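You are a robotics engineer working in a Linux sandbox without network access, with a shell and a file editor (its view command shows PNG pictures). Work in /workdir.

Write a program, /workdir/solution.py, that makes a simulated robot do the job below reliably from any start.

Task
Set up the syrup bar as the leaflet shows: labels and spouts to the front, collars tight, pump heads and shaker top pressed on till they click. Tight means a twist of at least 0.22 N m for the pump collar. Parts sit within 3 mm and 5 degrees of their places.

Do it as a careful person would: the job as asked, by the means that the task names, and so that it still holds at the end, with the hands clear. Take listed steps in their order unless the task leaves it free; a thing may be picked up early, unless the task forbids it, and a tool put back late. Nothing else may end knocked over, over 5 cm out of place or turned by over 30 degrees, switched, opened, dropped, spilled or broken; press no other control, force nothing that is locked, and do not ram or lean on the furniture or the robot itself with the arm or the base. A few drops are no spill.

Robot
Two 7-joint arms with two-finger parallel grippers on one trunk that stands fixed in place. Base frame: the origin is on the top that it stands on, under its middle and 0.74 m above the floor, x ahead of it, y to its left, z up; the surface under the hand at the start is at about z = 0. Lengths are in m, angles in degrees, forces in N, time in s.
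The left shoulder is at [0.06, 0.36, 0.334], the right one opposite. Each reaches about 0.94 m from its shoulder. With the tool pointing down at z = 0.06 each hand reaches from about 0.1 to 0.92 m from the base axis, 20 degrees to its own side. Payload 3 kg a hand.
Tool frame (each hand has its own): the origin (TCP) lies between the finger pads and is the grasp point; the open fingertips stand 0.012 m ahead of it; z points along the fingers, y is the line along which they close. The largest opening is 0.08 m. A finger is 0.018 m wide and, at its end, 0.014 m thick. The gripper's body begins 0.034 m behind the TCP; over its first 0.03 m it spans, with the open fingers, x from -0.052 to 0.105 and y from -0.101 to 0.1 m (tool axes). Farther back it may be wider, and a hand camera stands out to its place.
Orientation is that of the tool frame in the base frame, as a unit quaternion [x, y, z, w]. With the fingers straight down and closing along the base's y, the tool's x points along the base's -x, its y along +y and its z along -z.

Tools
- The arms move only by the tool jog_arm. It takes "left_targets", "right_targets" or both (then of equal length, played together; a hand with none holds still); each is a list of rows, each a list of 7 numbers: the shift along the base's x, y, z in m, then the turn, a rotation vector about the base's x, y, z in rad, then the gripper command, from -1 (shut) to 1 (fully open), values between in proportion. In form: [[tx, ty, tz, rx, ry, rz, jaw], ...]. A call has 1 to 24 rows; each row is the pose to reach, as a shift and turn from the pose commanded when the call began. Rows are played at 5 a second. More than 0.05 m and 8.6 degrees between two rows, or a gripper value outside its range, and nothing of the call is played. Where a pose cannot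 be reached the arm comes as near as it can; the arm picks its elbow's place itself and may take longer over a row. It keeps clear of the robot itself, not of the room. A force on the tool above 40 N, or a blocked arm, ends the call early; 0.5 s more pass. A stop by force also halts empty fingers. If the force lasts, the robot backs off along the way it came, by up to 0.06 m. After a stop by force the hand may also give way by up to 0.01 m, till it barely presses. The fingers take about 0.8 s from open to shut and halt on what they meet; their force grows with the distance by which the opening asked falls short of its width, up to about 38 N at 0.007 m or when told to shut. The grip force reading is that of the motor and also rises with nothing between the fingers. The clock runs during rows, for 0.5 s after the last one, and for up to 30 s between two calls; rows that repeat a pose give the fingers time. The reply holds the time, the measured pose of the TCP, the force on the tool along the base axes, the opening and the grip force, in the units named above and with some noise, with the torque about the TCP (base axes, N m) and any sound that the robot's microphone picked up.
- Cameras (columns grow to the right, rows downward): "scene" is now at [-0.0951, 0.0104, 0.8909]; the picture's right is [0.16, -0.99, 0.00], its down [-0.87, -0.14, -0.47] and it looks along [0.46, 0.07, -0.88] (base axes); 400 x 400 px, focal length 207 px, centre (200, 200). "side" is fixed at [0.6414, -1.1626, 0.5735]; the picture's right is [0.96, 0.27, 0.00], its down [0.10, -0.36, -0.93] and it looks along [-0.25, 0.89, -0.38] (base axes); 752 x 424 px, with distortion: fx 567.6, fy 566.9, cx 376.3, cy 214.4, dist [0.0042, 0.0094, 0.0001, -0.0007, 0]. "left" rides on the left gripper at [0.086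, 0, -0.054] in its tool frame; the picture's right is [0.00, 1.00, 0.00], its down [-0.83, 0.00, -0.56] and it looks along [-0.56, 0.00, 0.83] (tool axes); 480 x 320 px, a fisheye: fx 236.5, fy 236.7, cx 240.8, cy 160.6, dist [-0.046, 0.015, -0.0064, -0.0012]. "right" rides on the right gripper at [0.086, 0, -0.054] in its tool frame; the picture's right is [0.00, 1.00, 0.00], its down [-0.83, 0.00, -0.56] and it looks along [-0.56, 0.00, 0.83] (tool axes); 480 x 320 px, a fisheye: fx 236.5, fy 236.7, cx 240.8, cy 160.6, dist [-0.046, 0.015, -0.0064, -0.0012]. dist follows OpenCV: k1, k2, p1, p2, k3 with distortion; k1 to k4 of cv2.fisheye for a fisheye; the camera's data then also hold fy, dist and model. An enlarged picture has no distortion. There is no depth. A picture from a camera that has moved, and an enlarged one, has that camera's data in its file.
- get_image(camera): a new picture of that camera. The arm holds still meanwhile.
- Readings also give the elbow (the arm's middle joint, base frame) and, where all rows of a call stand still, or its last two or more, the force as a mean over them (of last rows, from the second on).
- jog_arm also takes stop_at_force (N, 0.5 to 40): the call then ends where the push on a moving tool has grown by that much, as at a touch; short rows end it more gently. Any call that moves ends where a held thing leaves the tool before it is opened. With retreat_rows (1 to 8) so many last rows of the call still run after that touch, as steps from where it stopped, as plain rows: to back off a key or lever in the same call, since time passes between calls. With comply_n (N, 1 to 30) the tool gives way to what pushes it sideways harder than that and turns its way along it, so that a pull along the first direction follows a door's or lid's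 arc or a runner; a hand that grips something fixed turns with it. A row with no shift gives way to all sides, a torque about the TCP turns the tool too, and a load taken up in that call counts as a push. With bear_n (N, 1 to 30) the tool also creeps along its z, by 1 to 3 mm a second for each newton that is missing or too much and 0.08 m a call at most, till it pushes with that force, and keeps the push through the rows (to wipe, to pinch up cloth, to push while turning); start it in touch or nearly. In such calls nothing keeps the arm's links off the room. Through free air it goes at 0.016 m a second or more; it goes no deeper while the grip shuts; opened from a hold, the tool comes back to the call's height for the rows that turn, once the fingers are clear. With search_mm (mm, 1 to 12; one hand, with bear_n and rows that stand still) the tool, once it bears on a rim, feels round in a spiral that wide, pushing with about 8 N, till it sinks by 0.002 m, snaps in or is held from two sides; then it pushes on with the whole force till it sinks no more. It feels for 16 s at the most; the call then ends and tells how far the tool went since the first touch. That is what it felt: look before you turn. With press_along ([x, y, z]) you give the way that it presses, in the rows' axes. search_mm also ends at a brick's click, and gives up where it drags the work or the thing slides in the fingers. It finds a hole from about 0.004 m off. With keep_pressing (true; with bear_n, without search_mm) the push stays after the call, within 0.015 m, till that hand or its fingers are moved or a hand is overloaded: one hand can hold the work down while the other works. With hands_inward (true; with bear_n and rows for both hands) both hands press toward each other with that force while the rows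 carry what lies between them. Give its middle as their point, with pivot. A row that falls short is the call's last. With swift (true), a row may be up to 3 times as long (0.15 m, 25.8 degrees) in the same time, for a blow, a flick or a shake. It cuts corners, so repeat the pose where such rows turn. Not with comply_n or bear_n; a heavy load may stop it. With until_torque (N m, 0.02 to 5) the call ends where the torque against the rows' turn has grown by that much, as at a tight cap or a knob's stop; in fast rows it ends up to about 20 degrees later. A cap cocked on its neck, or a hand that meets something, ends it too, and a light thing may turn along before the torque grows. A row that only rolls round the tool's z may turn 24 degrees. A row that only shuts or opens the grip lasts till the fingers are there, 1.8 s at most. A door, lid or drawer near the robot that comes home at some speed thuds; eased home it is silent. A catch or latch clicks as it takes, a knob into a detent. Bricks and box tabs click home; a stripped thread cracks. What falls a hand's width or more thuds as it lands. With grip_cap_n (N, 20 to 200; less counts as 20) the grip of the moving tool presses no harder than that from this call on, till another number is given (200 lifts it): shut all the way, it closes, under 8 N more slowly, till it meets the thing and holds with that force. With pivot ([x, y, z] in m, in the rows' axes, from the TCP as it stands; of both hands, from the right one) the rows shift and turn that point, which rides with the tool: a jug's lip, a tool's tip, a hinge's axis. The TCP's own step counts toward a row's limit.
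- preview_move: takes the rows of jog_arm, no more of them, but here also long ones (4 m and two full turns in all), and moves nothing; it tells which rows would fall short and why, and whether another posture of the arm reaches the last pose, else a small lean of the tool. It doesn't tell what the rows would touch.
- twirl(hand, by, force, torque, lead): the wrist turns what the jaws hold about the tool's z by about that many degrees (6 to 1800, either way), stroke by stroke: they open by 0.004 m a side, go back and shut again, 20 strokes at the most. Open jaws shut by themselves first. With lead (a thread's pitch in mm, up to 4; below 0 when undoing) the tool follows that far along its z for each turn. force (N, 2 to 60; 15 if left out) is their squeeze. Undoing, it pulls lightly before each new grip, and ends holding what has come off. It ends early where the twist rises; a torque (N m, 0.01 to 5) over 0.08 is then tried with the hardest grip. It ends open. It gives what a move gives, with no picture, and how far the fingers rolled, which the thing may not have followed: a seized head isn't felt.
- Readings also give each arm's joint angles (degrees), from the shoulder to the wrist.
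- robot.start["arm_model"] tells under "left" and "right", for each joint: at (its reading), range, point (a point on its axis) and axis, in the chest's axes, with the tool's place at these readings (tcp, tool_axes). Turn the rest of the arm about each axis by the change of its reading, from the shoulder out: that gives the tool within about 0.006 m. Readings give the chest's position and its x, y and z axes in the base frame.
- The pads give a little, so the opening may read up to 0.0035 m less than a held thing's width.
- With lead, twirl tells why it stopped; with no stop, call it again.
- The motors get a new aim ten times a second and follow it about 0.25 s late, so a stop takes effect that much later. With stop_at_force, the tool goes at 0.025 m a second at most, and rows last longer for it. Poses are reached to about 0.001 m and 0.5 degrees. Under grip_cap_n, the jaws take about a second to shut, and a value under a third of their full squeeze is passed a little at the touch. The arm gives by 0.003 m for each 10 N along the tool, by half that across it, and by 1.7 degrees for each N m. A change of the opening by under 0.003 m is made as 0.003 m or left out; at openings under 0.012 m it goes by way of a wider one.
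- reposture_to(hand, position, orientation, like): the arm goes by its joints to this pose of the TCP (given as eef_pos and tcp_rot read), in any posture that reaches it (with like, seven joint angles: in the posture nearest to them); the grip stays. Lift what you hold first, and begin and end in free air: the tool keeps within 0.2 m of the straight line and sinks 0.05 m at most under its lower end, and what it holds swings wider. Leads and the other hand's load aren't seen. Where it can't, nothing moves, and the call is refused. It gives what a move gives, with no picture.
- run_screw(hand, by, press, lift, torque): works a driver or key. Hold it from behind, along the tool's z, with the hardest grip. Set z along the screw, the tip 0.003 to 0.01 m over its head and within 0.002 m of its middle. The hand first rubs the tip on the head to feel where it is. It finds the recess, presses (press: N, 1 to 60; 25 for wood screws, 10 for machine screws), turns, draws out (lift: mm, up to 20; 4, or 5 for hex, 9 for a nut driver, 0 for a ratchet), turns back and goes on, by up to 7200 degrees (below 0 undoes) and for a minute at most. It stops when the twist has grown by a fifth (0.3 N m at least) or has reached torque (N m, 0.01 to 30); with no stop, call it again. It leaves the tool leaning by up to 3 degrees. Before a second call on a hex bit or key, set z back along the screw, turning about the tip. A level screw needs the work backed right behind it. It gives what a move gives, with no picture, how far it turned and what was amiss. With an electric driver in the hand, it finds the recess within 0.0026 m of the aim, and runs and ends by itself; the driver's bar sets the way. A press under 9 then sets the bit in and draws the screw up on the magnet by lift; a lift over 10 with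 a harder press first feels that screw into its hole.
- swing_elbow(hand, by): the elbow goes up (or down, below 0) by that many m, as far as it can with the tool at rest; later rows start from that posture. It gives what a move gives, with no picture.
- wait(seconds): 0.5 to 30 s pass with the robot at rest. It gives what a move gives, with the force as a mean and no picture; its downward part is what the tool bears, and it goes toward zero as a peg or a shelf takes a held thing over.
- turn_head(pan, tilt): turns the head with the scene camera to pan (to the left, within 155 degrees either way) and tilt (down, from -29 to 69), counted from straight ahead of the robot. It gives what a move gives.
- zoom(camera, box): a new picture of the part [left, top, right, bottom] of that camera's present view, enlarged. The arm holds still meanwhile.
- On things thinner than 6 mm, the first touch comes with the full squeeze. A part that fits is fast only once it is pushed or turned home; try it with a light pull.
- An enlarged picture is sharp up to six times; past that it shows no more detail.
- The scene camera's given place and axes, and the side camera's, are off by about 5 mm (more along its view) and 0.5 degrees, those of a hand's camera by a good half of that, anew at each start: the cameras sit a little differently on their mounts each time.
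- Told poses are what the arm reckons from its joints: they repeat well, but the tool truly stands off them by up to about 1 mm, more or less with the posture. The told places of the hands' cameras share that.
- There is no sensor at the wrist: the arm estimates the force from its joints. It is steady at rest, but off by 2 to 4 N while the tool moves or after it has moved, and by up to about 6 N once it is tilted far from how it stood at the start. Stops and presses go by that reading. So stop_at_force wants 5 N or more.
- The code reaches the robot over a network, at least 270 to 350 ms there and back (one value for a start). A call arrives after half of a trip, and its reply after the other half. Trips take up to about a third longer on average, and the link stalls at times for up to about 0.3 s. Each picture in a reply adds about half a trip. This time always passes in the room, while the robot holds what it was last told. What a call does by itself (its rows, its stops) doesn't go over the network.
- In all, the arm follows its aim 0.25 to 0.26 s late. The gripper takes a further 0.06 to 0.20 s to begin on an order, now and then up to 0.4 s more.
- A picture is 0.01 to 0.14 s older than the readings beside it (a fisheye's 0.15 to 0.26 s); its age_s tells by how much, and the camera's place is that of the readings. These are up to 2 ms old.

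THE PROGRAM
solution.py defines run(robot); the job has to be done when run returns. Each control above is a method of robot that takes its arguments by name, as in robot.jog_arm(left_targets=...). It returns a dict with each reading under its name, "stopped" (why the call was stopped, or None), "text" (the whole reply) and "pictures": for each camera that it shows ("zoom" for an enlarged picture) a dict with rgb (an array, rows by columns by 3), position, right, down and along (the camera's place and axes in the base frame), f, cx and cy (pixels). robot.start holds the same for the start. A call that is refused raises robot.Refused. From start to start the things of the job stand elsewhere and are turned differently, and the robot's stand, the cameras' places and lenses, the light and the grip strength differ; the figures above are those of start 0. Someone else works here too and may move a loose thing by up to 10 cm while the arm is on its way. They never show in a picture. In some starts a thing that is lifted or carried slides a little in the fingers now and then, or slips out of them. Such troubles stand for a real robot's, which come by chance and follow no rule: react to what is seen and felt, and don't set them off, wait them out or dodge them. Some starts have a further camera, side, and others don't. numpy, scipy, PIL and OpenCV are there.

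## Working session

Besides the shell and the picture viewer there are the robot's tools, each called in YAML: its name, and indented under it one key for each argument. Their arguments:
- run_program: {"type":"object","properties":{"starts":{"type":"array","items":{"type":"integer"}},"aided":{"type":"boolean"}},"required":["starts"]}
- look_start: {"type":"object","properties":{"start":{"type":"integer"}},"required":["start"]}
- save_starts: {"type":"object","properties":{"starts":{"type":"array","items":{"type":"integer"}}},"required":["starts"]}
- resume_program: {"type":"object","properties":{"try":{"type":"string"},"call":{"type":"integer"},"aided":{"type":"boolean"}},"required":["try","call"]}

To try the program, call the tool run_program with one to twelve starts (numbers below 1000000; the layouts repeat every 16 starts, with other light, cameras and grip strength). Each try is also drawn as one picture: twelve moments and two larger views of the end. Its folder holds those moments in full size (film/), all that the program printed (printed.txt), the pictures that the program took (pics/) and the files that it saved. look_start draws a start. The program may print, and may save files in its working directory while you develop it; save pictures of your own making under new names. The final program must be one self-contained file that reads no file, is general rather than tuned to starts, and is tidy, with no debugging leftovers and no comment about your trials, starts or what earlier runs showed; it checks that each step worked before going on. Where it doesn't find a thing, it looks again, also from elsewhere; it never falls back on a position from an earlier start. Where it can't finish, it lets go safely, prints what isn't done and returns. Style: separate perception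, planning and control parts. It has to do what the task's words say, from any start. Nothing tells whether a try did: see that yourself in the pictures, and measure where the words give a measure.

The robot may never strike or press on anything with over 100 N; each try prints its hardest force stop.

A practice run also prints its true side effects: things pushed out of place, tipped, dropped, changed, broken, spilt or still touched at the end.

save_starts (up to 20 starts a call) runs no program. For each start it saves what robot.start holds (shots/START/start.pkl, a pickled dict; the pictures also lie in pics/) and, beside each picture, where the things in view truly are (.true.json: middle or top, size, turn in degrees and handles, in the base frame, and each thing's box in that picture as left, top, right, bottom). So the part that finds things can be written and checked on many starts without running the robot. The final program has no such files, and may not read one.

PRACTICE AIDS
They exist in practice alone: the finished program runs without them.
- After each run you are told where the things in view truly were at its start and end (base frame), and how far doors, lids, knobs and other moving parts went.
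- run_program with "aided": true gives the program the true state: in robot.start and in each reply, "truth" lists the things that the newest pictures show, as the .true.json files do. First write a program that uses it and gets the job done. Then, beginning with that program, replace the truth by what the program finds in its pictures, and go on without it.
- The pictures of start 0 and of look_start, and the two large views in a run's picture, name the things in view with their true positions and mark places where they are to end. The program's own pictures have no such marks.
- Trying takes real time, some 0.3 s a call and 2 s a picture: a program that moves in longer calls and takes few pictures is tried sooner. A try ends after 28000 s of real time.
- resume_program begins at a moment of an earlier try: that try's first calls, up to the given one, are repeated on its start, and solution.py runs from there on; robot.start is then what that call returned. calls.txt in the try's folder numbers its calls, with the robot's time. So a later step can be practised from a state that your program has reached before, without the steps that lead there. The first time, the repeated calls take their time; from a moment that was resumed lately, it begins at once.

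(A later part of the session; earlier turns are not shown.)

```bash
cd /workdir; cat dev/p2b_find.py; cat dev/p4_move.py; cat dev/devtail.py; cat dev/x10.py
```

```text
# ======================================================================================================
# Perception, part 2: finding the things on the table
# ======================================================================================================

WHOLE_AREA = np.array([[-0.02, 0.78], [-0.85, 0.85]])


@dataclass
class Paint:
    """The tint that a thing shows at the points `core` (its brightness, redness and blueness against the table's),
    and the share of its edges that can be made out from afar."""
    core: np.ndarray
    tint: tuple
    spread: tuple
    clarity: float = 0.62

    def likeness(self, colours, table):
        tints = (colours - table) @ [[1 / 3, 1, 0], [1 / 3, -1, -1], [1 / 3, 0, 1]]
        return np.exp(-0.5 * (tints - self.tint) ** 2 @ np.power(self.spread, -2)).astype(np.float32)


def lattice(xs, ys, zs):
    return np.stack(np.meshgrid(xs, ys, zs), -1).reshape(-1, 3)


def rings(z, *radii):
    return np.vstack([circle(radius, z, 12)[:, :3] for radius in radii])


FLASK_CORE = lattice((-0.02, 0.02), (-0.02, 0.02), (0.04, 0.06, 0.08, 0.09, 0.1))
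PAINTS = {
    STAND: Paint(lattice(np.linspace(-0.18, 0.18, 12), (-0.05, 0, 0.05), [0.03]), (-0.8, 0, 0.1), (0.35, 0.17, 0.14), 0.5),
    RACK: Paint(lattice((-0.1, -0.052, 0, 0.052, 0.1), (-0.015, 0, 0.015), [RACK_Z]), (-0.1, 0.12, -0.17), (0.3, 0.08, 0.08), 0.72),
    TROUGH: Paint(lattice(np.linspace(-0.13, 0.13, 9), (-0.01, 0, 0.01), [0.02]), (0.1, -0.07, 0.13), (0.45, 0.12, 0.09), 0.56),
    FLASKS[0]: Paint(FLASK_CORE, (0.05, 0, -0.2), (0.3, 0.07, 0.08)),
    FLASKS[1]: Paint(FLASK_CORE, (-0.86, 0.14, 0.02), (0.35, 0.16, 0.1)),
    FLASKS[2]: Paint(FLASK_CORE, (-0.72, 0.6, 0.15), (0.35, 0.22, 0.12)),
    FLASKS[3]: Paint(FLASK_CORE, (-0.5, -0.45, -0.32), (0.35, 0.2, 0.17)),
    SHAKER: Paint(rings(0.03, 0.007, 0.014, 0.02), (-0.07, 0.23, 0.14), (0.3, 0.12, 0.08), 0.38),
    HEAD: Paint(rings(0.02, 0.007), (-0.75, -0.1, 0.17), (0.35, 0.12, 0.1), 0.7),
    COLLAR: Paint(rings(0.017, 0.012), (-0.15, 0.12, -0.54), (0.45, 0.15, 0.2), 0.75),
    TOP: Paint(rings(0.0177, 0.01, 0.018), (0.1, -0.08, 0.14), (0.6, 0.15, 0.12), 0.48),
}
FALLEN_PAINTS = {PUMP: Paint(lattice([0], [0], (0.08, 0.09, 0.1, 0.11, 0.125, 0.14)), (0.3, -0.06, 0.11), (0.3, 0.1, 0.1)),
                 COLLAR: replace(PAINTS[COLLAR], tint=(-0.75, 0.25, -0.65))}


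def fallen_paint(shape):
    """A fallen part shows its tint about its axis, and fewer of its edges."""
    paint = FALLEN_PAINTS.get(shape.kind) or PAINTS[shape.kind]
    heights = paint.core[:, 2] if shape.kind in [PUMP, *FLASKS] else apply(inverse(shape.rest), shape.lid * UP)[2]
    core = apply(shape.rest, paint.core * [0.5, 0.5, 0] + np.outer(heights, UP)) if shape.symmetry else paint.core
    return replace(paint, core=core, clarity=0.85 * paint.clarity)


PAINTS.update({shape: fallen_paint(shape) for shapes in FALLEN.values() for shape in shapes})


def plan_view(picture, z, step, area):
    """The picture's colours on a level grid at height z, the grid's points, and which of them it shows."""
    x, y = (np.arange(low, high, step) for low, high in area)
    points = np.stack([*np.meshgrid(x, y), np.full((len(y), len(x)), z)], -1)
    uv = picture.project(points)
    coarse = points[::4, ::4]
    covered = hidden(coarse.reshape(-1, 3), picture.eye, picture.blockers).reshape(coarse.shape[:2])
    shown = picture.shows(uv) & ~np.repeat(np.repeat(covered, 4, 0), 4, 1)[:len(y), :len(x)]
    blur = 0.4 * step / picture.grain(points.mean((0, 1)))
    return sample(picture.tones(blur).image, uv), points, shown


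def table_colour(picture, area):
    colours, _, shown = plan_view(picture, 0, 0.004, area)
    return np.median(colours[shown] if shown.any() else colours.reshape(-1, 3), axis=0)


def table_edges(picture, table):
    """The table's area, from where its colour ends at the sides and from the dark gap at its far edge."""
    colours, points, shown = plan_view(picture, 0, 0.004, np.array([[0.3, 0.92], [-1.0, 1.0]]))
    x, y = points[0, :, 0], points[:, 0, 1]
    plain = Paint(None, (-0.1, 0, 0), (0.45, 0.12, 0.15)).likeness(colours, table) > 0.25
    share = (plain & shown)[:, x < 0.75].sum(1) / shown[:, x < 0.75].sum(1).clip(1)
    left = y[(y > 0.42) & ((ndimage.maximum_filter1d(share, 15, origin=-7) < 0.2) | (y == y[-1]))][0]
    brightness = np.median(colours[(y > left - 1.0) & (y < left)].mean(-1), axis=0)
    far = x[x > 0.7][np.gradient(brightness)[x > 0.7].argmin()]
    return np.array([[WHOLE_AREA[0, 0], far], [WHOLE_AREA[1, 0], left]])


def lid_template(shape, yaw, step, half):
    """Layers that correlate with edge directions along the lid's outline and with the right colour inside it."""
    rows, spin = np.vstack(shape.creases + shape.marks), np.exp(1j * yaw)
    rows = rows[np.abs(rows[:, 2] - shape.lid) < 0.0025]
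    edge, along, core = ((v[:, 0] + 1j * v[:, 1]) * spin for v in (rows, rows[:, 3:], PAINTS[shape].core))
    template = np.zeros((2 * half + 1, 2 * half + 1, 3), np.float32)
    for layer, (places, weights) in enumerate(((edge, -(along ** 2).real), (edge, -(along ** 2).imag), (core, 0.5))):
        cells = tuple(np.round(v / step).astype(int) + half for v in (places.imag, places.real))
        np.add.at(template[..., layer], cells, weights / max(1, len(places)))
    return template


def lid_matches(shape, picture, area, table):
    """Upright poses within the area at which the picture looks most like the shape's lid, the best first."""
    step = max(np.clip(shape.radius / 30, 0.0008, 0.003), picture.grain(np.r_[area.mean(1), 0]))
    half = int(shape.radius / step) + 1
    colours, points, shown = plan_view(picture, shape.lid, step, area + [-half * step, half * step])
    if shown.sum() < 100:
        return
    image = cv2.GaussianBlur(colours, (0, 0), 0.6)
    noise = np.median(np.linalg.norm(np.diff(image, axis=1), axis=-1)[shown[:, 1:]]) + 0.004
    likeness = PAINTS[shape].likeness(cv2.GaussianBlur(colours, (0, 0), 0.0015 / step), table) * shown
    layers = cv2.GaussianBlur(np.dstack([Tones(image, noise, 1).edges * shown[..., None], likeness]), (0, 0), 0.6)
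    likely = cv2.dilate(cv2.GaussianBlur(likeness, (0, 0), 0.005 / step), np.ones((int(max(0.025, shape.radius) / step),) * 2)) > 0.35
    patches = ndimage.find_objects(ndimage.label(likely[half:-half, half:-half])[0])
    points, best = points[half:-half, half:-half], np.zeros(np.subtract(shown.shape, 2 * half), np.float32)
    best_yaw = np.zeros(best.shape)
    for yaw in np.linspace(0, shape.symmetry, int(shape.symmetry * half / 2.5) + 1, endpoint=False):
        template = lid_template(shape, yaw, step, half)
        for patch in patches:
            score = cv2.matchTemplate(layers[tuple(slice(s.start, s.stop + 2 * half) for s in patch)], template, cv2.TM_CCORR)
            best_yaw[patch][score > best[patch]], best[patch] = yaw, np.maximum(best[patch], score)
    while best.max() > 0.2:
        cell = np.unravel_index(best.argmax(), best.shape)
        yield upright(*points[cell][:2], 0, best_yaw[cell])
        cv2.circle(best, (int(cell[1]), int(cell[0])), int(min(1.5 * shape.radius, 0.035) / step), 0, -1)


def spot(shape, picture, area, count, taken=(), freedom=RESTING):
    """Sightings (score, pose) of the shape standing within the area and clear of the solids `taken`, the surest first."""
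    table, paint, found = table_colour(picture, area), PAINTS[shape], []
    for T in lid_matches(shape, picture, area, table):
        if len(taken) and distances(taken, apply(T, paint.core * [1, 1, 0] + 0.01 * UP)).min() < 0:
            continue
        yaws = (0, np.pi) if shape is STAND else (0,)
        slack = (0.009 + shape.radius / 6, np.pi) if isinstance(shape, Fallen) else (0.009, 0)
        fit = max((locate(shape, T @ upright(0, 0, 0, yaw), picture, *slack, freedom) for yaw in yaws), key=lambda fit: fit.support)
        colour = np.median(sample(picture.tones(1).image, picture.project(apply(fit.pose, paint.core))), axis=0)
        share = len(fit.sure) / len(Outline(shape, fit.pose, picture, whole=True).points)
        found.append((fit.support / paint.clarity * paint.likeness(colour, table) ** 0.3 * min(1, share / 0.7), fit.pose))
        if sum(score > 0.9 for score, _ in found) >= count or len(found) == count + 8:
            break
    return sorted(found, key=lambda sighting: -sighting[0])


def spot_leaflet(picture, area):
    guesses = [upright(0.56, area[1, 1] - 0.65, 0, yaw) for yaw in np.arange(-115, -64, 2.5) * DEG]
    starts = search(LEAFLET, guesses, grid_of(0.006, (0.16, 0, 0), (0, 0.35, 0)), picture, 0.006, 2)
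    return max((locate(LEAFLET, start, picture, 0.035, 2 * DEG) for start in starts), key=lambda fit: fit.support)


def label_signs(T, picture):
    """For each face of a flask that the picture shows well (by quarter turns from its front): how much it looks like
    the label, which has dark lettering on paper under a coloured band."""
    x, z = np.arange(-0.015, 0.015, 0.0004), np.arange(0.036, 0.086, 0.0004)
    signs = {}
    for quarter in range(4):
        face = T @ upright(0, 0, 0, quarter * np.pi / 2)
        points = apply(face, lattice(x, [-0.025], z)).reshape(len(x), len(z), 3)
        uv, probes = picture.project(points), points[::12, ::12].reshape(-1, 3)
        facing = unit(picture.eye - points.mean((0, 1))) @ -face[:3, 1]
        if facing > 0.27 and picture.shows(uv).all() and hidden(probes, picture.eye, picture.blockers).mean() < 0.2:
            colours = sample(picture.tones(0.7).image, uv)
            strokes = cv2.morphologyEx(colours.mean(-1), cv2.MORPH_BLACKHAT, np.ones((1, 31)))
            paper, band = (np.median(colours[:, np.abs(z - height) < 0.004], axis=(0, 1)) for height in (0.067, 0.081))
            signs[quarter] = np.sqrt(np.percentile(strokes[:, np.abs(z - 0.054) < 0.009], 90) * max(0.0, (paper - band).max()))
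    return signs


# ======================================================================================================
# Control, part 1: moves and pictures
# ======================================================================================================

GIVE = 0.0006


class Refusal(Trouble):
    """The robot would not make a move, and stands as it stood."""


class Body:
    """The arms and grippers, with their latest readings, the poses and openings last asked of them, and what was heard."""

    def __init__(self, robot):
        self.robot, self.readings = robot, robot.start
        self.arms = {hand: Arm(hand, robot.start["arm_model"][hand]) for hand in HANDS}
        self.jaws = {hand: 0.08 for hand in HANDS}
        self.aims = {hand: self.tool(hand) for hand in HANDS}
        self.sounds = []

    def call(self, name, **arguments):
        try:
            reply = getattr(self.robot, name)(**arguments)
        except self.robot.Refused as refusal:
            raise Refusal(f"{name} was refused: {refusal}") from None
        if "left_eef_pos" in reply:
            self.readings = reply
        self.sounds += [line for line in reply["text"].splitlines() if line.startswith("heard")]
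        return reply

    def tool(self, hand):
        return pose(self.readings[hand + "_eef_pos"], Rotation.from_quat(self.readings[hand + "_tcp_rot"]).as_matrix())

    def posture(self, hand):
        return self.arms[hand].from_readings(self.readings[hand + "_joint angles"])

    def is_at(self, hand, posture):
        return (np.abs(self.posture(hand) - posture).max() < 15 * DEG
                and np.abs(self.tool(hand) - self.arms[hand].tool(posture)).max() < 0.02)

    def width(self, hand):
        return self.readings[hand + "_width"]

    def jog(self, hand, steps, **options):
        """Plays rows of shifts and turns, with the jaws as they were last told."""
        rows = [[*map(float, step), self.jaws[hand] / 0.04 - 1] for step in steps]
        reply = self.call("jog_arm", **{hand + "_targets": rows}, **options)
        aim, last = self.aims[hand], np.array(rows[-1])
        aim = pose(aim[:3, 3] + last[:3], Rotation.from_rotvec(last[3:6]).as_matrix() @ aim[:3, :3])
        strayed = reply["stopped"] or "bear_n" in options or np.linalg.norm(aim[:3, 3] - self.tool(hand)[:3, 3]) > 0.003
        self.aims[hand] = self.tool(hand) if strayed else aim
        return reply

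    def move(self, hand, T, stride=0.02, **options):
        """Goes straight to T in rows no longer than `stride`. Returns whether it got there unhindered."""
        aim = self.aims[hand]
        change = np.r_[T[:3, 3] - aim[:3, 3], rotation_between(aim, T)]
        count = min(24, int(max(np.linalg.norm(change[:3]) / stride, np.linalg.norm(change[3:]) / (7.7 * DEG))) + 1)
        reply = self.jog(hand, np.arange(1, count + 1)[:, None] / count * change, **options)
        return not reply["stopped"] and np.linalg.norm(T[:3, 3] - self.tool(hand)[:3, 3]) < 0.008

    def glide(self, hand, T, stride=0.02, **options):
        """Goes straight to T through what ought to be free air."""
        if not self.move(hand, T, stride, **options):
            raise Trouble("the hand did not get through")

    def settle(self, hand, T, tolerance=0.0004, angle=0.5 * DEG):
        """Corrects what is left between the tool and T. The joints stick a little, so it goes by halves."""
        for _ in range(5):
            here = self.tool(hand)
            error = np.r_[T[:3, 3] - here[:3, 3], rotation_between(here, T)]
            if np.linalg.norm(error[:3] * [1, 1, 0.4]) < tolerance and np.linalg.norm(error[3:]) < angle:
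                return
            self.jog(hand, [0.6 * error])

    def push_down(self, hand, travel, force):
        """Goes down slowly by `travel` and by what the arm then gives, or till it presses with the force."""
        self.move(hand, raised(self.aims[hand], -travel - 0.003 - GIVE * force), 0.002, stop_at_force=force)

    def feel_for_hole(self, hand, force=12):
        self.jog(hand, np.zeros((3, 6)), bear_n=force, search_mm=4, press_along=[0, 0, -1])

    def twirl(self, hand, **arguments):
        reply = self.call("twirl", hand=hand, **arguments)
        self.aims[hand], self.jaws[hand] = self.tool(hand), self.width(hand)
        return reply

    def heard(self, *sounds):
        return any(sound in line for line in self.sounds for sound in sounds)

    def grip(self, hand, opening):
        self.jaws[hand] = opening
        self.jog(hand, np.zeros((1, 6)))

    def reposture(self, hand, q):
        """Moves the joints straight to the posture. Returns whether the robot made that move."""
        arm, T = self.arms[hand], self.arms[hand].tool(q)
        for _ in range(3):
            with suppress(Refusal):
                reply = self.call("reposture_to", hand=hand, position=T[:3, 3].tolist(), like=arm.to_readings(q).tolist(),
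                                  orientation=Rotation.from_matrix(T[:3, :3]).as_quat().tolist())
                self.aims[hand] = self.tool(hand) if reply["stopped"] else T
                if reply["stopped"]:
< truncated lines 273-288 >
...HEAD_POST[:2] + arms + (self.hand_shadow(camera) if camera in HANDS else [])


class Cameras:
    """Takes pictures, with what is known of the cameras' mounts and of what stands in their view."""

    def __init__(self, body, room):
        self.body, self.room = body, room
        self.mounts = {camera: np.eye(4) for camera in (*HANDS, "scene")}
        self.lenses = {camera: Picture(body.readings["pictures"][camera], camera) for camera in self.mounts}

    def picture(self, data, camera, without=()):
        return Picture(data, camera, self.mounts[camera], self.body.shadow(camera) + self.room.blockers(without))

    def zoom(self, camera, low, high):
        return self.body.call("zoom", camera=camera, box=[int(v) for v in (*low, *high)])["pictures"]["zoom"]

    def overview(self):
        """The whole table in one picture, put together from enlarged tiles of the scene camera's view."""
        lens = self.lenses["scene"]
        side, middle = int(min(0.47 * lens.focal[0], lens.size[0] / 4)), lens.size // 2
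        tiles = [[self.zoom("scene", middle + side * np.array([i, j]), middle + side * np.array([i + 1, j + 1]))
                  for i in range(-2, 2)] for j in (-1, 0)]
        rgb = np.vstack([np.hstack([tile["rgb"] for tile in row]) for row in tiles])
        return self.picture({**tiles[0][0], "rgb": rgb}, "scene")

    def closeup(self, hand, points, margin, without=()):
        """An enlarged picture from a hand's camera that shows the points and a margin round them."""
        lens = self.lenses[hand]
        lens.pose = self.body.tool(hand) @ CAMERA_ON_TOOL @ self.mounts[hand]
        uv = lens.project(points)
        pixels = margin * lens.focal[0] / np.linalg.norm(points - lens.eye, axis=1, keepdims=True)
        low, high = (np.clip(corner, (70, 5), lens.size - (70, 5)) for corner in ((uv - pixels).min(0), (uv + pixels).max(0)))
        spare = np.maximum(60 - (high - low), 0) / 2
        return self.picture(self.zoom(hand, np.maximum(low - spare, 0), np.minimum(high + spare, lens.size)), hand, without)


# ---- development logger ----
import time as _time, pickle as _pickle, traceback as _tb
_LOG = open('log.txt', 'w'); _T0 = _time.time(); _PICS = []; _FITS = []
np.set_printoptions(precision=2, suppress=True, linewidth=250)
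def log(*a): _LOG.write(" ".join(map(str, a)) + "\n"); _LOG.flush()
class _Spy:
    def __init__(s, robot): s.robot = robot; s.start = robot.start; s.Refused = robot.Refused; s.n = 0; s.last = robot.start; s.truth = []; s.known = {}
    def __getattr__(s, name):
        def call(**k):
            s.n += 1
            kk = {a: (round(b, 3) if isinstance(b, float) else b) for a, b in k.items() if a not in ('left_targets', 'right_targets', 'position', 'orientation', 'like', 'hand')}
            try: r = getattr(s.robot, name)(**k)
            except s.robot.Refused as e:
                log(f'#{s.n}', name, kk, 'REFUSED', e, k.get('hand'), np.round(k.get('position', 0), 3).tolist(), np.round(k.get('like', 0), 1).tolist()); s.n -= 1; raise
            if 'truth' in r:
                s.truth = r['truth']
                for t in s.truth:
                    old = s.known.setdefault(t['name'], [])
                    if not any(np.linalg.norm(np.subtract(t['centre'], c)) < .008 for c in old):
                        if s.n > 30 and (t['foot_top_z'][0] < .012 or t['tilt'] > 15): log(f'   #{s.n} TRUTH new place', t['name'], t['centre'], t['yaw'], t['tilt'])
                        old.append(t['centre'])
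            if name in ('zoom', 'get_image'):
                pic = list(r['pictures'].values())[0]
                _PICS.append(dict(n=s.n, camera=k['camera'], kind=name, position=pic['position'], cx=pic['cx'], truth=r.get('truth'),
                                  **{a: s.last[a] for a in ('left_eef_pos', 'left_tcp_rot', 'right_eef_pos', 'right_tcp_rot', 'left_width', 'right_width')}))
                log(f'#{s.n}', name, kk); return r
            if 'left_eef_pos' in r: s.last = r
            h = s.h = 'left' if 'left_targets' in k or k.get('hand') == 'left' else 'right' if name != 'wait' else getattr(s, '__dict__').get('h', 'left')
            extra = [l for l in r['text'].split('\n') if not l.startswith(('left_', 'right_', 'chest', 'head pan', 'time_s', 'left joints', 'right joints', 'stops so far'))]
            rows = k.get(h + '_targets')
            log(f'#{s.n}', name, kk or '', h[0], (f'd={(np.array(rows[-1][:3]) * 1000).round(1)}{f" r{np.degrees(np.linalg.norm(rows[-1][3:6])):.1f}" if np.linalg.norm(rows[-1][3:6]) > .01 else ""} j={rows[-1][6]:.2f} n={len(rows)}' if rows else ''), 't', r.get('time_s'), 'p', r.get(h + '_eef_pos'), 'F', r.get(h + '_ft_force'), 'T', r.get(h + '_ft_torque'),
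                'w', r.get(h + '_width'), r.get(h + '_grip_force'), f"q {r.get(h + '_joint angles')} dq {np.abs(np.array(r.get(h + '_joint angles')) - k['like']).max():.0f}" if name == 'reposture_to' else '', ' | '.join(extra))
            return r
        return call
def truth_of(shape, T, within=.03):
    n = 'syrup stand' if shape is STAND else shape.name.replace(' flask', ' syrup flask')
    c = {STAND: (0, 0, .022), TROUGH: (0, 0, .01), PUMP: (0, 0, .078), COLLAR: (0, 0, .0085), HEAD: (0, -.0205, .0105), SHAKER: (0, 0, .034), TOP: (0, 0, .008)}.get(shape, (0, 0, .0675))
    P = apply(T, c); L = [t for t in SPY.truth if t['name'] == n]
    t = min(L, key=lambda t: np.linalg.norm(P - t['centre'])) if L else None
    return (t, P) if t and np.linalg.norm(P - t['centre']) < within else (None, P)
def truth_error(shape, T):
    t, P = truth_of(shape, T)
    return f"ERR {((P - t['centre']) * 1000).round(1)} yaw {np.degrees(wrap(yaw_of(T) - t['yaw'] * DEG, shape.symmetry or 1e-6)):.1f} tilt {np.degrees(lean_of(T)):.1f}/{t['tilt']}" if t else ''
def _record(kind, shape, T, picture, fit, **more):
    _FITS.append(dict(kind=kind, n=SPY.n, shape=shape.name, T=T, camera=picture.camera, eye=picture.pose, blockers=[(b.frame, b.half, b.radius) for b in picture.blockers],
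                      fit=fit.pose, support=fit.support, truth=truth_of(shape, T)[0], **more))
_in_hand, _locate, _calibrate, _measure, _fill = locate_in_hand, locate, calibrate, Scout.measure, Job.fill
def locate_in_hand(shape, T, tool, picture, *a):
    fit = _in_hand(shape, T, tool, picture, *a); change = inverse(tool) @ fit.pose @ inverse(T) @ tool
    _record('hand', shape, T, picture, fit, tool=tool)
    log(f'   #{SPY.n} in hand', round(fit.support, 2), len(fit.sure), (change[:3, 3] * 1000).round(1), np.degrees(Rotation.from_matrix(change[:3, :3]).as_rotvec()).round(1), truth_error(shape, fit.pose), '| before', truth_error(shape, T))
    return fit
def locate(shape, T, picture, *a):
    global _LAST
    _LAST = _locate(shape, T, picture, *a); return _LAST
_locate_head, _locate_trough = locate_head, locate_trough
def locate_head(*a):
    global _LAST
    _LAST = _locate_head(*a); return _LAST
def locate_trough(*a):
    global _LAST
    _LAST = _locate_trough(*a); return _LAST
def calibrate(shape, pictures, *a, **k):
    fit, mount = _calibrate(shape, pictures, *a, **k)
    log('   calibrated', pictures[0].camera, truth_error(shape, fit)); return fit, mount
def _logged_measure(self, thing, picture, *a, **k):
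    T = thing.pose
    try: return _measure(self, thing, picture, *a, **k)
    finally:
        fit = _LAST; _record('rest', thing.shape, T, picture, fit, args=a, looks=self.looks_of(thing) is not thing.shape, placed=thing.placed)
        log(f'   #{SPY.n} measure', thing.shape.name, round(fit.support, 2), len(fit.sure), 'moved', ((fit.pose[:3, 3] - T[:3, 3]) * 1000).round(1), round(np.degrees(wrap(yaw_of(fit.pose) - yaw_of(T))), 1), truth_error(thing.shape, fit.pose))
def _logged_fill(self, site, *a):
    log('==', site.name); checkpoint(self)
    if site is self.sites[0]: show_room(self.room)
    r = _fill(self, site, *a)
    log('   done', site.name, [(t['name'][:11], t['centre'], t['yaw'], t['tilt']) for t in SPY.truth if np.linalg.norm(t['centre'][:2] - site.pose[:2, 3]) < .03 and 'stand' not in t['name']]); return r
_print = print
def print(*a, **k):
    log('!!', *a)
    if str(a[0])[:4] in ('Stop', 'Not ', 'The ') or 'Error' in str(a[0]): _print(*a, **k)
_add = Room.add
def _logged_add(self, shape, T):
    log(f'   #{SPY.n} found', shape.name, (T[:3, 3] * 1000).round(), truth_error(shape, T)); return _add(self, shape, T)
Scout.measure, Job.fill, Room.add = _logged_measure, _logged_fill, _logged_add
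def show_room(room):
    log('area', room.area.tolist())
    for t in room.things: log('  ', t.shape.name, t.pose[:3, 3] * 1000, round(np.degrees(yaw_of(t.pose))), {k: round(float(v), 2) for k, v in t.signs.items()} or '', truth_error(t.shape, t.pose))
_run = run if 'run' in globals() else None
def run(robot):
    global SPY, _START
    SPY = _Spy(robot); _START = dict(robot.start)
    try: (globals().get('experiment') or _run)(SPY)
    except Exception:
        log(_tb.format_exc()); print(_tb.format_exc()[-200:])
    finally:
        log('REAL', round(_time.time() - _T0), 'cpu', round(_time.process_time())); _pickle.dump(_PICS, open('pics.pkl', 'wb')); _pickle.dump(_FITS, open('fits.pkl', 'wb'))
_SHAPES = {s.name: s for s in [STAND, TROUGH, HEAD, TOP, RACK, LEAFLET, PUMP, COLLAR, SHAKER] + FLASKS}
def checkpoint(job, tag=''):
    th = job.room.things + job.room.lost; ix = lambda t: None if t is None else th.index(t)
    d = dict(things=[{**vars(t), 'shape': t.shape.name, 'carrier': ix(t.carrier)} for t in th], lost=len(job.room.lost), area=job.room.area, sites=[ix(s.thing) for s in job.sites], done=[s.done for s in job.sites], fast=[s.fast for s in job.sites], mounts=job.scout.cameras.mounts,
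             jaws=job.body.jaws, aims=job.body.aims, loads={h: l and (ix(l.thing), vars(l.hold), l.held) for h, l in job.mover.loads.items()}, unseen=job.scout.unseen, start=_START, last={k: v for k, v in job.body.readings.items() if k != 'pictures'})
    _pickle.dump(d, open(f'cp_{SPY.n}.pkl', 'wb')); log('CHECKPOINT', SPY.n, tag, 'cpu', round(_time.process_time()), 'real', round(_time.time() - _T0))
def restore(robot, path):
    global _START
    d = _pickle.load(open(path, 'rb')); robot.start = _START = d['start']; robot.n = int(path.split('_')[-1][:-4]); robot.last = d['last']
    job = Job(robot); job.body.readings = d['last']; job.body.jaws = d['jaws']; job.body.aims = d['aims']; job.room.area = d['area']; job.scout.cameras.mounts = d['mounts']; job.scout.unseen = d['unseen']
    for t in d['things']:
        job.room.things.append(Thing(_SHAPES[t['shape']], t['pose'])); vars(job.room.things[-1]).update({k: v for k, v in t.items() if k != 'shape'})
    th = job.room.things; job.sites = leaflet_steps(job.room.all(STAND)[0])
    for t in th: t.carrier = None if t.carrier is None else th[t.carrier]
    k = len(th) - d['lost']; job.room.things, job.room.lost = th[:k], th[k:]
    for s, i, k in zip(job.sites, d['sites'], d['done']): s.thing, s.done = None if i is None else th[i], k
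    for s, k in zip(job.sites, d.get('fast', d['done'])): s.fast = k
    job.mover.loads.update({h: l and Load(th[l[0]], Hold(**l[1]), l[2], th[l[0]].pose) for h, l in d['loads'].items()})
    return job

def experiment(robot):
    job = Job(robot); job.explore(); room, planner, hands, body, scout, mover = job.room, job.planner, job.hands, job.body, job.scout, job.mover
    checkpoint(job)
    k = int(abs(room.all(STAND)[0].pose[1, 3]) * 1000) % 4
    todo = [(TOP, -45, 90, .13), (COLLAR, -45, 90, .13), (HEAD, -45, 90, .13), (COLLAR, 27, -60, .032), (HEAD, 27, -60, .035), (HEAD, 0, 0, .13), (COLLAR, 0, -20, .12),
            (SHAKER, 0, -80, .05), (PUMP, 0, -80, .06), (FLASKS[k], 0, -72, .07)]
    if k % 2: todo[0] = (TOP, 27, -60, .036)
    for shape, t0, t1, h in todo:
        try:
            log('==', shape.name, t0, t1, h)
            hold = replace(HOLDS[shape], tilts=(t0 * DEG,), max_lean=np.pi)
            options = []
            for thing in room.all(shape):
                if thing.placed: continue
                listed = any(np.linalg.norm(np.subtract(c, thing.pose[:3, 3])[:2]) < .03 for c in SPY.known.get(shape.name, []))
                for _, hand, load in planner.choices(thing, [hold])[:8]:
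                    picks = planner.pickings(hand, load)
                    if picks: options.append((picks[0].cost - 3 * listed, load, picks))
            if not options: log('no grip'); continue
            _, load, picks = min(options, key=lambda o: o[0]); thing = load.thing
            spots = planner.free_spots(Thing(FLASKS[0], thing.pose))
            hand = hands.pick(load, picks)
            space = mover.space(hand); reaches = []
            for spot in spots[:8]:
                paths = [[tool_pose(spot[:3, 3] + h * UP, hd, t1 * DEG)] for hd in SPINS]
                reaches += [r for r in planner.reaches(hand, paths, hold.opening, [thing]) if min(space.clearances(r.posture)) > 0]
                if len(reaches) > 3: break
            reach = mover.go(cheapest_first(reaches))
            point = (body.tool(hand) @ hands.loads[hand].held)[:3, 3] * [1, 1, 0]; point = (point + body.tool(hand)[:3, 3] * [1, 1, 0]) / 2
            body.grip(hand, 0.08); hands.loads[hand] = None; thing.placed = True; thing.pose = upright(*point[:2]); thing.carrier = None
            body.move(hand, raised(body.aims[hand], .12))
            room.things.remove(thing); room.unknown_height = .06
            hand = mover.go(planner.views(point, SPINS, .3)).hand
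            scout.cameras.closeup(hand, point[None], .14); log('WIDE', SPY.n, shape.name, point)
            name = shape.name.replace(' flask', ' syrup flask')
            known = [t.pose[:2, 3] for t in room.things if t.shape is shape]
            L = [t for t in SPY.truth if t['name'] == name and np.linalg.norm(t['centre'][:2] - point[:2]) < .2 and all(np.linalg.norm(t['centre'][:2] - c) > .03 for c in known)]
            if L:
                t = min(L, key=lambda t: np.linalg.norm(t['centre'][:2] - point[:2])); point = np.array(t['centre']); log('STATE', t)
            h0 = np.arctan2(*(-body.tool(hand)[1::-1, 0]))
            for dh in (90, 180):
                with suppress(NoWay):
                    hand = mover.go(planner.views(point, h0 + np.radians([dh, -dh, dh - 30, 30 - dh]), .22)).hand
                    scout.cameras.closeup(hand, point[None], (.1 if shape in FLASKS + [PUMP] else .055) if L else .08); log('CLOSE', SPY.n, shape.name, point)
            thing.pose = upright(*point[:2]); room.things.append(thing); room.unknown_height = 0
            if shape in FLASKS + [PUMP]: room.things.append(Thing(replace(PUMP, name='x', bulk=[cylinder(.08, (0, .05))], opaque=[]), thing.pose))
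        except Trouble as e:
            log('!! failed', e); room.unknown_height = 0
            with suppress(Trouble):
                hands.recover()
                for hand in filter(hands.loads.get, HANDS): hands.put_by(hand)
    room.unknown_height = .06; mover.park_both(); scout.cameras.overview()
```

```bash
cd /workdir; cat dev/p2a_fit.py; cat dev/t30.py
```

```text
# ======================================================================================================
# Perception, part 1: pictures, and poses measured from the edges in them
# ======================================================================================================

CAMERA_ON_TOOL = pose((0.086, 0, -0.054), np.array([[0, -0.8272, -0.5619], [1, 0, 0], [0, -0.5619, 0.8272]]))
RESTING = np.array([0.02, 0.02, 0.0002, 0.001, 0.001, 0.5])
UNCALIBRATED = np.array([0.02, 0.02, 0.004, 0.005, 0.005, 0.5])
HELD_FIRM = np.array([0.001, 0.001, 0.0004, 0.005, 0.002, 0.03])
SLID = np.array([0.002, 0.001, 0.003, 0.005, 0.003, 0.05])
SWUNG = np.array([0.002, 0.001, 0.003, 0.01, 0.06, 0.1])


def twist(values):
    return pose(values[:3], Rotation.from_rotvec(values[3:]).as_matrix())


def sample(image, uv):
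    flat = np.asarray(uv, np.float32).reshape(-1, 2)
    padded = np.resize(flat, (max(1, -(-len(flat) // 1024)), 1024, 2))
    values = cv2.remap(image, padded, None, cv2.INTER_LINEAR, borderMode=cv2.BORDER_REPLICATE)
    return values.reshape((-1,) + image.shape[2:])[:len(flat)].reshape(np.shape(uv)[:-1] + image.shape[2:])


def hidden(points, eye, solids, slack=0.0003):
    """Which points have one of the solids between them and the eye."""
    result = np.zeros(len(points), bool)
    if not len(solids):
        return result
    centres = np.array([solid.frame[:3, 3] for solid in solids]) - eye
    sizes = np.linalg.norm([np.add(solid.half, (solid.radius, 0, 0)) for solid in solids], axis=1)
    grazed = (centres ** 2).sum(1)[:, None] - (centres @ unit(points - eye).T) ** 2 < sizes[:, None] ** 2
    for k in np.flatnonzero(grazed.any(1)):
        solid, back, chosen = solids[k], inverse(solids[k].frame), grazed[k] & ~result
        start = apply(back, points[chosen])
        ray = apply(back, eye) - start + 1e-9
        half = np.array(solid.half) + [solid.radius, solid.radius, 0] - slack
        a, b = (-half - start) / ray, (half - start) / ray
        enter, leave = np.minimum(a, b).max(1), np.maximum(a, b).min(1)
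        if solid.radius:
            square = (ray[:, :2] ** 2).sum(1)
            middle = -(start[:, :2] * ray[:, :2]).sum(1) / square
            reach = middle ** 2 - ((start[:, :2] ** 2).sum(1) - half[0] ** 2) / square
            enter = np.maximum(enter, middle - np.sqrt(np.maximum(reach, 0)))
            leave = np.minimum(leave, middle + np.sqrt(np.maximum(reach, 0)))
        result[chosen] = np.maximum(enter, 0) < np.minimum(leave, 1)
    return result


@dataclass
class Tones:
    """The smoothed logarithm of a picture's colours, with the size of its slope's noise."""
    image: np.ndarray
    noise: float
    blur: float

    @cached_property
    def edges(self):
        """For each pixel, twice the direction across an edge, as a vector that is as long as the edge is clear."""
        gx, gy = (cv2.Sobel(self.image, cv2.CV_32F, *order, scale=1 / 8) for order in ((1, 0), (0, 1)))
        xx, yy, xy = (np.einsum("ijk,ijk->ij", a, b) for a, b in ((gx, gx), (gy, gy), (gx, gy)))
        window = 2 * int(self.blur + 0.5) + 1
        scale = cv2.dilate(xx + yy, np.ones((window, window))) + (2.5 * self.noise) ** 2
        return np.dstack([(xx - yy) / scale, 2 * xy / scale]).astype(np.float32)


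class Picture:
    """A picture with its camera. `mount` corrects the told pose; `blockers` are solids that may hide things."""

    def __init__(self, data, camera, mount=np.eye(4), blockers=()):
        self.rgb, self.camera, self.blockers = data["rgb"], camera, list(blockers)
        axes = Rotation.from_matrix(np.column_stack([data["right"], data["down"], data["along"]])).as_matrix()
        self.told = pose(data["position"], axes)
        self.pose = self.told @ mount
        self.focal = np.array([data["f"], data.get("fy", data["f"])])
        self.centre = np.array([data["cx"], data["cy"]]) - (0.5 if camera == "scene" else 0.0)
        self.fisheye = data["dist"] if data.get("model") == "fisheye" else None
        self.size = np.array(self.rgb.shape[1::-1])
        self.logarithm = np.log(self.rgb + np.float32(0.15 * np.percentile(self.rgb[::4, ::4], 75) + 2))
        self._tones = {}

    @property
    def eye(self):
        return self.pose[:3, 3]

    def project(self, points):
        local = (points - self.eye) @ self.pose[:3, :3]
        if self.fisheye is None:
            return local[..., :2] / np.maximum(local[..., 2:], 1e-4) * self.focal + self.centre
        radius = np.linalg.norm(local[..., :2], axis=-1, keepdims=True) + 1e-12
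        angle = np.minimum(np.arctan2(radius, local[..., 2:]), 1.4)
        bent = angle * np.polyval(np.r_[self.fisheye[::-1], 1], angle ** 2)
        return local[..., :2] / radius * bent * self.focal + self.centre

    def shows(self, uv, border=3):
        u, v = np.moveaxis(uv, -1, 0)
        inside = (u > border) & (v > border) & (u < self.size[0] - 1 - border) & (v < self.size[1] - 1 - border)
        return inside if self.fisheye is None else inside & (np.linalg.norm(uv - self.centre, axis=-1) < 0.48 * self.size[0])

    def grain(self, point):
        """The size of a pixel at this point."""
        return np.linalg.norm(point - self.eye) / self.focal[0]

    def tones(self, blur):
        blur = 2 ** (round(2 * np.log2(max(blur, 0.7))) / 2)
        if blur not in self._tones:
            image = cv2.GaussianBlur(self.logarithm, (0, 0), blur)
            noise = np.median(np.linalg.norm(np.diff(image[::5], axis=1), axis=-1)) + 0.004 / blur
            self._tones[blur] = Tones(image, noise, blur)
        return self._tones[blur]


class Outline:
    """The edge points of a shape at pose T that a picture shows, or with `whole` all that face its camera."""

    def __init__(self, shape, T, picture, whole=False):
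        eye = apply(inverse(T), picture.eye)
        rows = np.vstack(shape.edges(eye))
        keep = ~hidden(rows[:, :3], eye, shape.opaque) & (np.abs((unit(rows[:, :3] - eye) * rows[:, 3:]).sum(1)) < 0.96)
        if not whole:
            points = apply(T, rows[keep, :3])
            keep[keep] = picture.shows(picture.project(points)) & ~hidden(points, picture.eye, picture.blockers)
        self.picture, self.index, self.local = picture, np.flatnonzero(keep), rows[keep]
        self.place(T)

    def place(self, T):
        self.points = apply(T, self.local[:, :3])
        self.uv = self.picture.project(self.points)
        self.along = unit(self.picture.project(self.points + 1e-5 * self.local[:, 3:] @ T[:3, :3].T) - self.uv)
        self.across = self.along[:, ::-1] * [1, -1]

    def match(self, reach):
        """For each point: how far off the likeliest edge within `reach` lies, how sure that is, and
        the direction in space in which that distance is counted."""
        picture = self.picture
        slopes = np.stack([((picture.project(self.points + 1e-5 * axis) - self.uv) * self.across).sum(1) / 1e-5
                           for axis in np.eye(3)], 1)
        scale = np.linalg.norm(slopes, axis=1)
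        pixels = max(reach * np.median(scale), 1.3)
        blur = max(pixels / 5, 0.8)
        tones = picture.tones(blur)
        steps = np.arange(-pixels - 1.5 * blur, pixels + 1.6 * blur, blur / 2)
        steps -= steps.mean()
        strip = (self.uv[:, None, None] + steps[:, None, None] * self.across[:, None, None]
                 + blur * np.array([-3, -1, 1, 3])[:, None] * self.along[:, None, None])
        slope = np.gradient(sample(tones.image, strip), blur / 2, axis=1)
        strength = np.linalg.norm(slope.mean(2), axis=-1)
        ragged = slope.var(2).sum(-1)[:, 1:-1]
        before, here, after = strength[:, :-2], strength[:, 1:-1], strength[:, 2:]
        offsets = steps[1:-1] + blur / 4 * np.clip((after - before) / np.maximum(2 * here - before - after, 1e-9), -1, 1)
        clear = np.where((here > before) & (here >= after), here ** 2 / (here ** 2 + (1.5 * tones.noise) ** 2 + 2 * ragged), 0)
        merit = clear * (here / strength.max(1, keepdims=True).clip(1e-9)) ** 0.7 * np.exp(-(offsets / pixels) ** 2)
        best = (np.arange(len(merit)), merit.argmax(1))
        sure = clear[best] * np.clip(1 - (offsets[best] / pixels) ** 2, 0, 1) ** 2
        return offsets[best] / scale, sure, slopes / scale[:, None]


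@dataclass
class Fit:
    """A pose with its evidence: the shape's edge points that are in view, the directions across which they were
    looked for in the picture, and how surely each was found there."""
    pose: np.ndarray
    local: np.ndarray = field(default_factory=lambda: np.zeros((0, 3)))
    across: np.ndarray = field(default_factory=lambda: np.zeros((0, 3)))
    sure: np.ndarray = field(default_factory=lambda: np.zeros(0))

    @property
    def support(self):
        return self.sure.sum() / (len(self.sure) + 4)

    def support_against(self, rival):
        """The support from those edges alone that the rival has elsewhere."""
        gaps = ((apply(rival.pose, self.local) - apply(self.pose, self.local)) * self.across).sum(1)
        weights = np.clip(np.abs(gaps) / 0.001 - 0.3, 0, 1)
        return weights @ self.sure / (weights.sum() + 10)

    def lead_over(self, rival):
        return self.support_against(rival) - rival.support_against(self)


def levers(points, directions, frame):
    """How a distance along each direction grows with a twist of the points in `frame`."""
    return np.hstack([directions @ frame[:3, :3], np.cross(points - frame[:3, 3], directions) @ frame[:3, :3]])


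def refine(shape, T, picture, freedom=RESTING, reach=0.002, axes=None):
    """Draws the shape's edges onto those in the picture. `freedom` is how far the pose is likely to be
    from T, as shifts and turns in the frame `axes`."""
    axes = T if axes is None else axes
    fit, state = Fit(T), np.zeros(6)
    finest = max(0.0004, 1.3 * picture.grain(T[:3, 3]))
    for window in np.r_[np.geomspace(max(reach, finest), finest, 6), finest, finest]:
        outline = Outline(shape, fit.pose, picture)
        if len(outline.points) < 6:
            break
        offsets, sure, directions = outline.match(window)
        J = levers(outline.points, directions, shifted(axes, axes[:3, :3] @ state[:3]))
        weight = sure * min(1, 100 / len(sure)) / (0.6 * window) ** 2
        state = state + np.linalg.solve(np.diag(freedom ** -2.0) + J.T @ (J * weight[:, None]), J.T @ (weight * offsets) - state / freedom ** 2)
        fit = Fit(axes @ twist(state) @ inverse(axes) @ T, outline.local[:, :3], directions, sure)
    return fit


def search(shape, guesses, shifts, picture, step, keep=3):
    """The poses among all guesses, each moved by all shifts, whose edges lie best on the picture's."""
    edges = picture.tones(0.7 * step / picture.grain(guesses[0][:3, 3])).edges
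    scores = np.zeros((len(guesses), len(shifts)))
    for k, T in enumerate(guesses):
        outline = Outline(shape, T, picture)
        every = len(outline.points) // 120 + 1
        points, (nx, ny) = outline.points[::every], outline.across[::every].T
        uv = picture.project(points + shifts[:, None])
        seen = picture.shows(uv)
        agreement = np.einsum("spk,kp->sp", sample(edges, uv), [nx * nx - ny * ny, 2 * nx * ny])
        scores[k] = (agreement * seen).sum(1) / (seen.sum(1) + 10)
    found = []
    for _ in range(keep):
        k, i = np.unravel_index(scores.argmax(), scores.shape)
        found.append(shifted(guesses[k], shifts[i]))
        near = [j for j, T in enumerate(guesses) if np.linalg.norm(rotation_between(T, guesses[k])) < 15 * DEG]
        scores[np.ix_(near, np.linalg.norm(shifts - shifts[i], axis=1) < 2.5 * step)] = -1
    return found


def grid_of(step, *spans):
    """Shifts within an ellipse whose half axes are the given vectors."""
    counts = [max(1, int(round(np.linalg.norm(v) / step))) for v in spans]
    t = np.stack(np.meshgrid(*[np.linspace(-1, 1, 2 * n + 1) for n in counts]), -1).reshape(-1, len(spans))
    return t[np.linalg.norm(t, axis=1) < 1.1] @ np.array(spans)


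def locate(shape, T, picture, radius, swing=0.0, freedom=RESTING):
    """The best fit of an upright shape within `radius` of T (one number, or one each along its x and y), and turned
    by up to `swing` from it."""
    radii = np.broadcast_to(radius, 2)
    step = max(radii.min() / 14, 0.0007, 0.8 * picture.grain(T[:3, 3]))
    swing = min(swing, shape.symmetry / 2)
    count = int(np.ceil(swing * shape.radius / (2 * step)))
    guesses = [T @ upright(0, 0, 0, yaw) for yaw in np.linspace(-swing, swing, 2 * count + 1) * (count > 0)]
    if freedom[2] > 0.002:
        guesses = [shifted(G, depth * picture.pose[:3, 2]) for G in guesses for depth in freedom[2] * np.linspace(-2, 2, 7)]
    starts = search(shape, guesses, grid_of(step, *(T[:3, :2] * radii).T), picture, step)
    return max((refine(shape, start, picture, freedom, 2 * step) for start in starts), key=lambda fit: fit.support)


def in_line_with(T, before):
    """The pose T, shifted along its x to where it was before. A view along the trough does not tell that shift well."""
    return T @ pose(((inverse(T) @ before)[0, 3], 0, 0))


def locate_trough(T, picture, radius, swing):
    """The long edges outweigh the ends, so these get a search of their own where the view is from the side."""
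    fit = locate(TROUGH, T, picture, radius, swing)
    if abs(picture.pose[:3, 0] @ T[:3, 0]) > 0.7:
        return locate(TROUGH, fit.pose, picture, (1.5 * radius, 0.003))
    return replace(fit, pose=in_line_with(fit.pose, T))


def locate_head(T, picture, radius, swing):
    """The round body outweighs the spout, so that gets a search of its own all round."""
    fit = locate(HEAD, T, picture, radius, swing)
    turned = locate(HEAD, fit.pose, picture, 0.0007, np.pi)
    return turned if turned.lead_over(fit) > 0.2 else fit


def locate_in_hand(shape, T, tool, picture, jolted):
    """The fit of a shape that was held at T. It may have rolled between the pads, and where that fits clearly better,
    it is taken to have slid down between them or, if it was `jolted`, to have swung."""
    rolls = {HEAD: 18, **{flask: 9 for flask in FLASKS}}.get(shape, 0)
    rolled = [T @ upright(0, 0, 0, yaw * DEG) for yaw in range(-rolls, rolls + 1, 2)]
    starts = [T] + search(shape, rolled, grid_of(0.0007, 0.0014 * tool[:3, 0], 0.0014 * tool[:3, 1]), picture, 0.0007, 1)
    firm = max((refine(shape, start, picture, HELD_FIRM, 0.0012, tool) for start in starts), key=lambda fit: fit.support)
    count = int(np.linalg.norm(T[:3, 3] - tool[:3, 3]) / 0.015 + shape.radius / 0.02) + 1
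    pitches = np.linspace(-9, 9, 2 * count + 1) * DEG if jolted else [0.0]
    guesses = [tool @ pose(rotation=turn("y", pitch)) @ inverse(tool) @ G for pitch in pitches for G in [firm.pose] + rolled[::2] * (rolls > 0)]
    down = unit(np.cross(np.cross(UP, tool[:3, 1]), tool[:3, 1]))
    shifts = grid_of(0.0008, 0.003 * np.cross(down, tool[:3, 1]), 0.013 * down) + 0.007 * down
    starts = [firm.pose] + search(shape, guesses, shifts, picture, 0.0008, 5)
    fits = [refine(shape, start, picture, SWUNG if jolted else SLID, 0.0015, tool) for start in starts]
    slid = max(fits, key=lambda fit: fit.support)
    fit = slid if slid.lead_over(firm) > 0.2 and slid.support > firm.support + 0.04 else firm
    return replace(fit, pose=in_line_with(fit.pose, T)) if shape is TROUGH else fit


def calibrate(shape, pictures, seen_at, known=None):
    """Fits a resting shape's pose, unless it is `known`, together with the error of the camera's mount, starting
    from where each picture by itself shows it. Returns the pose and the mount."""
    spread = np.r_[RESTING if known is None else [0.0003] * 6, [0.003] * 3, [0.006] * 3]
    state = np.zeros(12)
    T = upright(*seen_at[0][:2, 3], 0, yaw_of(seen_at[0])) if known is None else known
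    in_camera = [inverse(picture.pose) @ seen for picture, seen in zip(pictures, seen_at)]
    for round_, window in enumerate((0.001, 0.001, 0.001, 0.001, 0.001, 0.0008, 0.0008)):
        normal, pull = np.diag(spread ** -2.0), -state / spread ** 2
        for picture, seen in zip(pictures, in_camera):
            picture.pose = picture.told @ twist(state[6:])
            joint = T @ twist(state[:6])
            outline = Outline(shape, picture.pose @ seen if round_ < 4 else joint, picture)
            offsets, sure, directions = outline.match(window)
            offsets = offsets + ((outline.points - apply(joint, outline.local[:, :3])) * directions).sum(1)
            J = np.hstack([levers(outline.points, directions, joint), -levers(outline.points, directions, picture.pose)])
            weight = sure * min(1, 30 / len(sure)) / 0.0007 ** 2 / (1 + (round_ > 1) * (offsets / 0.001) ** 2)
            normal, pull = normal + J.T @ (J * weight[:, None]), pull + J.T @ (weight * offsets)
        state = state + np.linalg.solve(normal, pull)
    return T @ twist(state[:6]), twist(state[6:])
# recognition of fallen parts in the pictures of the drop experiment
exec(open('/workdir/dev/fitlib.py').read())
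import re
def cases(runs):
    for run in runs:
        job=restore(min(glob.glob(f'/workdir/runs/{run}/cp_*.pkl'),key=lambda p:int(p.split('_')[-1][:-4])))
        P={p['n']:p for p in run_pics(run)}; cur=None; out=[]
        for l in open(f'/workdir/runs/{run}/log.txt'):
            m=re.match(r'(WIDE|CLOSE) (\d+) (.*?) \[(.*)\]',l)
            if m:
                if m[1]=='WIDE': cur=dict(run=run,shape=_SHAPES[m[3]],pics=[],tilt=None,centre=None,point=np.array(m[4].split(),float)); out.append(cur)
                d=P[int(m[2])]; job.body.readings={**job.body.readings,**{k:d[k] for k in d if k[:4] in('left','righ') and k!='right'}}
                p=Picture(d,d['camera'],job.scout.cameras.mounts[d['camera']],job.body.hand_shadow(d['camera'])); p.n=int(m[2]); cur['pics'].append(p)
            if l.startswith('STATE'):
                t=eval(l[6:]); cur['tilt'],cur['centre']=t['tilt'],np.array(t['centre'])
        yield from out
def tag(s): return 'up' if s is s.kind else ('flip' if not s.symmetry else 'side%d'%FALLEN[s.kind].index(s))
if __name__=='__main__':
  for c in cases(['030_start'+r for r in sys.argv[2:]]):
    S=c['shape']
    if sys.argv[1]!='all' and sys.argv[1] not in S.name: continue
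    p=c['pics'][0]; pt=c['point'] if c['centre'] is None else c['centre']; area=np.column_stack([pt[:2]-.06,pt[:2]+.06]); t0=time.time()
    R=sorted(((sc,tag(s),T,s) for s in [S]*(S in PAINTS)+FALLEN[S] for sc,T in spot(s,p,area,1)[:1]),key=lambda r:-r[0])
    print(c['run'][9:],p.n,S.name[-6:],c['tilt'],' '.join(f'{t}:{sc:.2f}'+(f'({np.linalg.norm(T[:2,3]-pt[:2])*1000:.0f})' if k==0 else '') for k,(sc,t,T,s) in enumerate(R)),f'{time.time()-t0:.1f}s',end=' | ')
    if R:
      for q in c['pics'][1:]:
        t0=time.time(); Q=sorted(((locate(s,R[0][2],q,.022,np.pi),s) for s in [S]*(S in PAINTS)+FALLEN[S]),key=lambda r:-r[0].support)
        print(q.n,' '.join(f'{tag(s)}:{f.support:.2f}' for f,s in Q),f'{np.degrees(yaw_of(Q[0][0].pose)):.0f}',end=' | ')
    print(flush=True)
```

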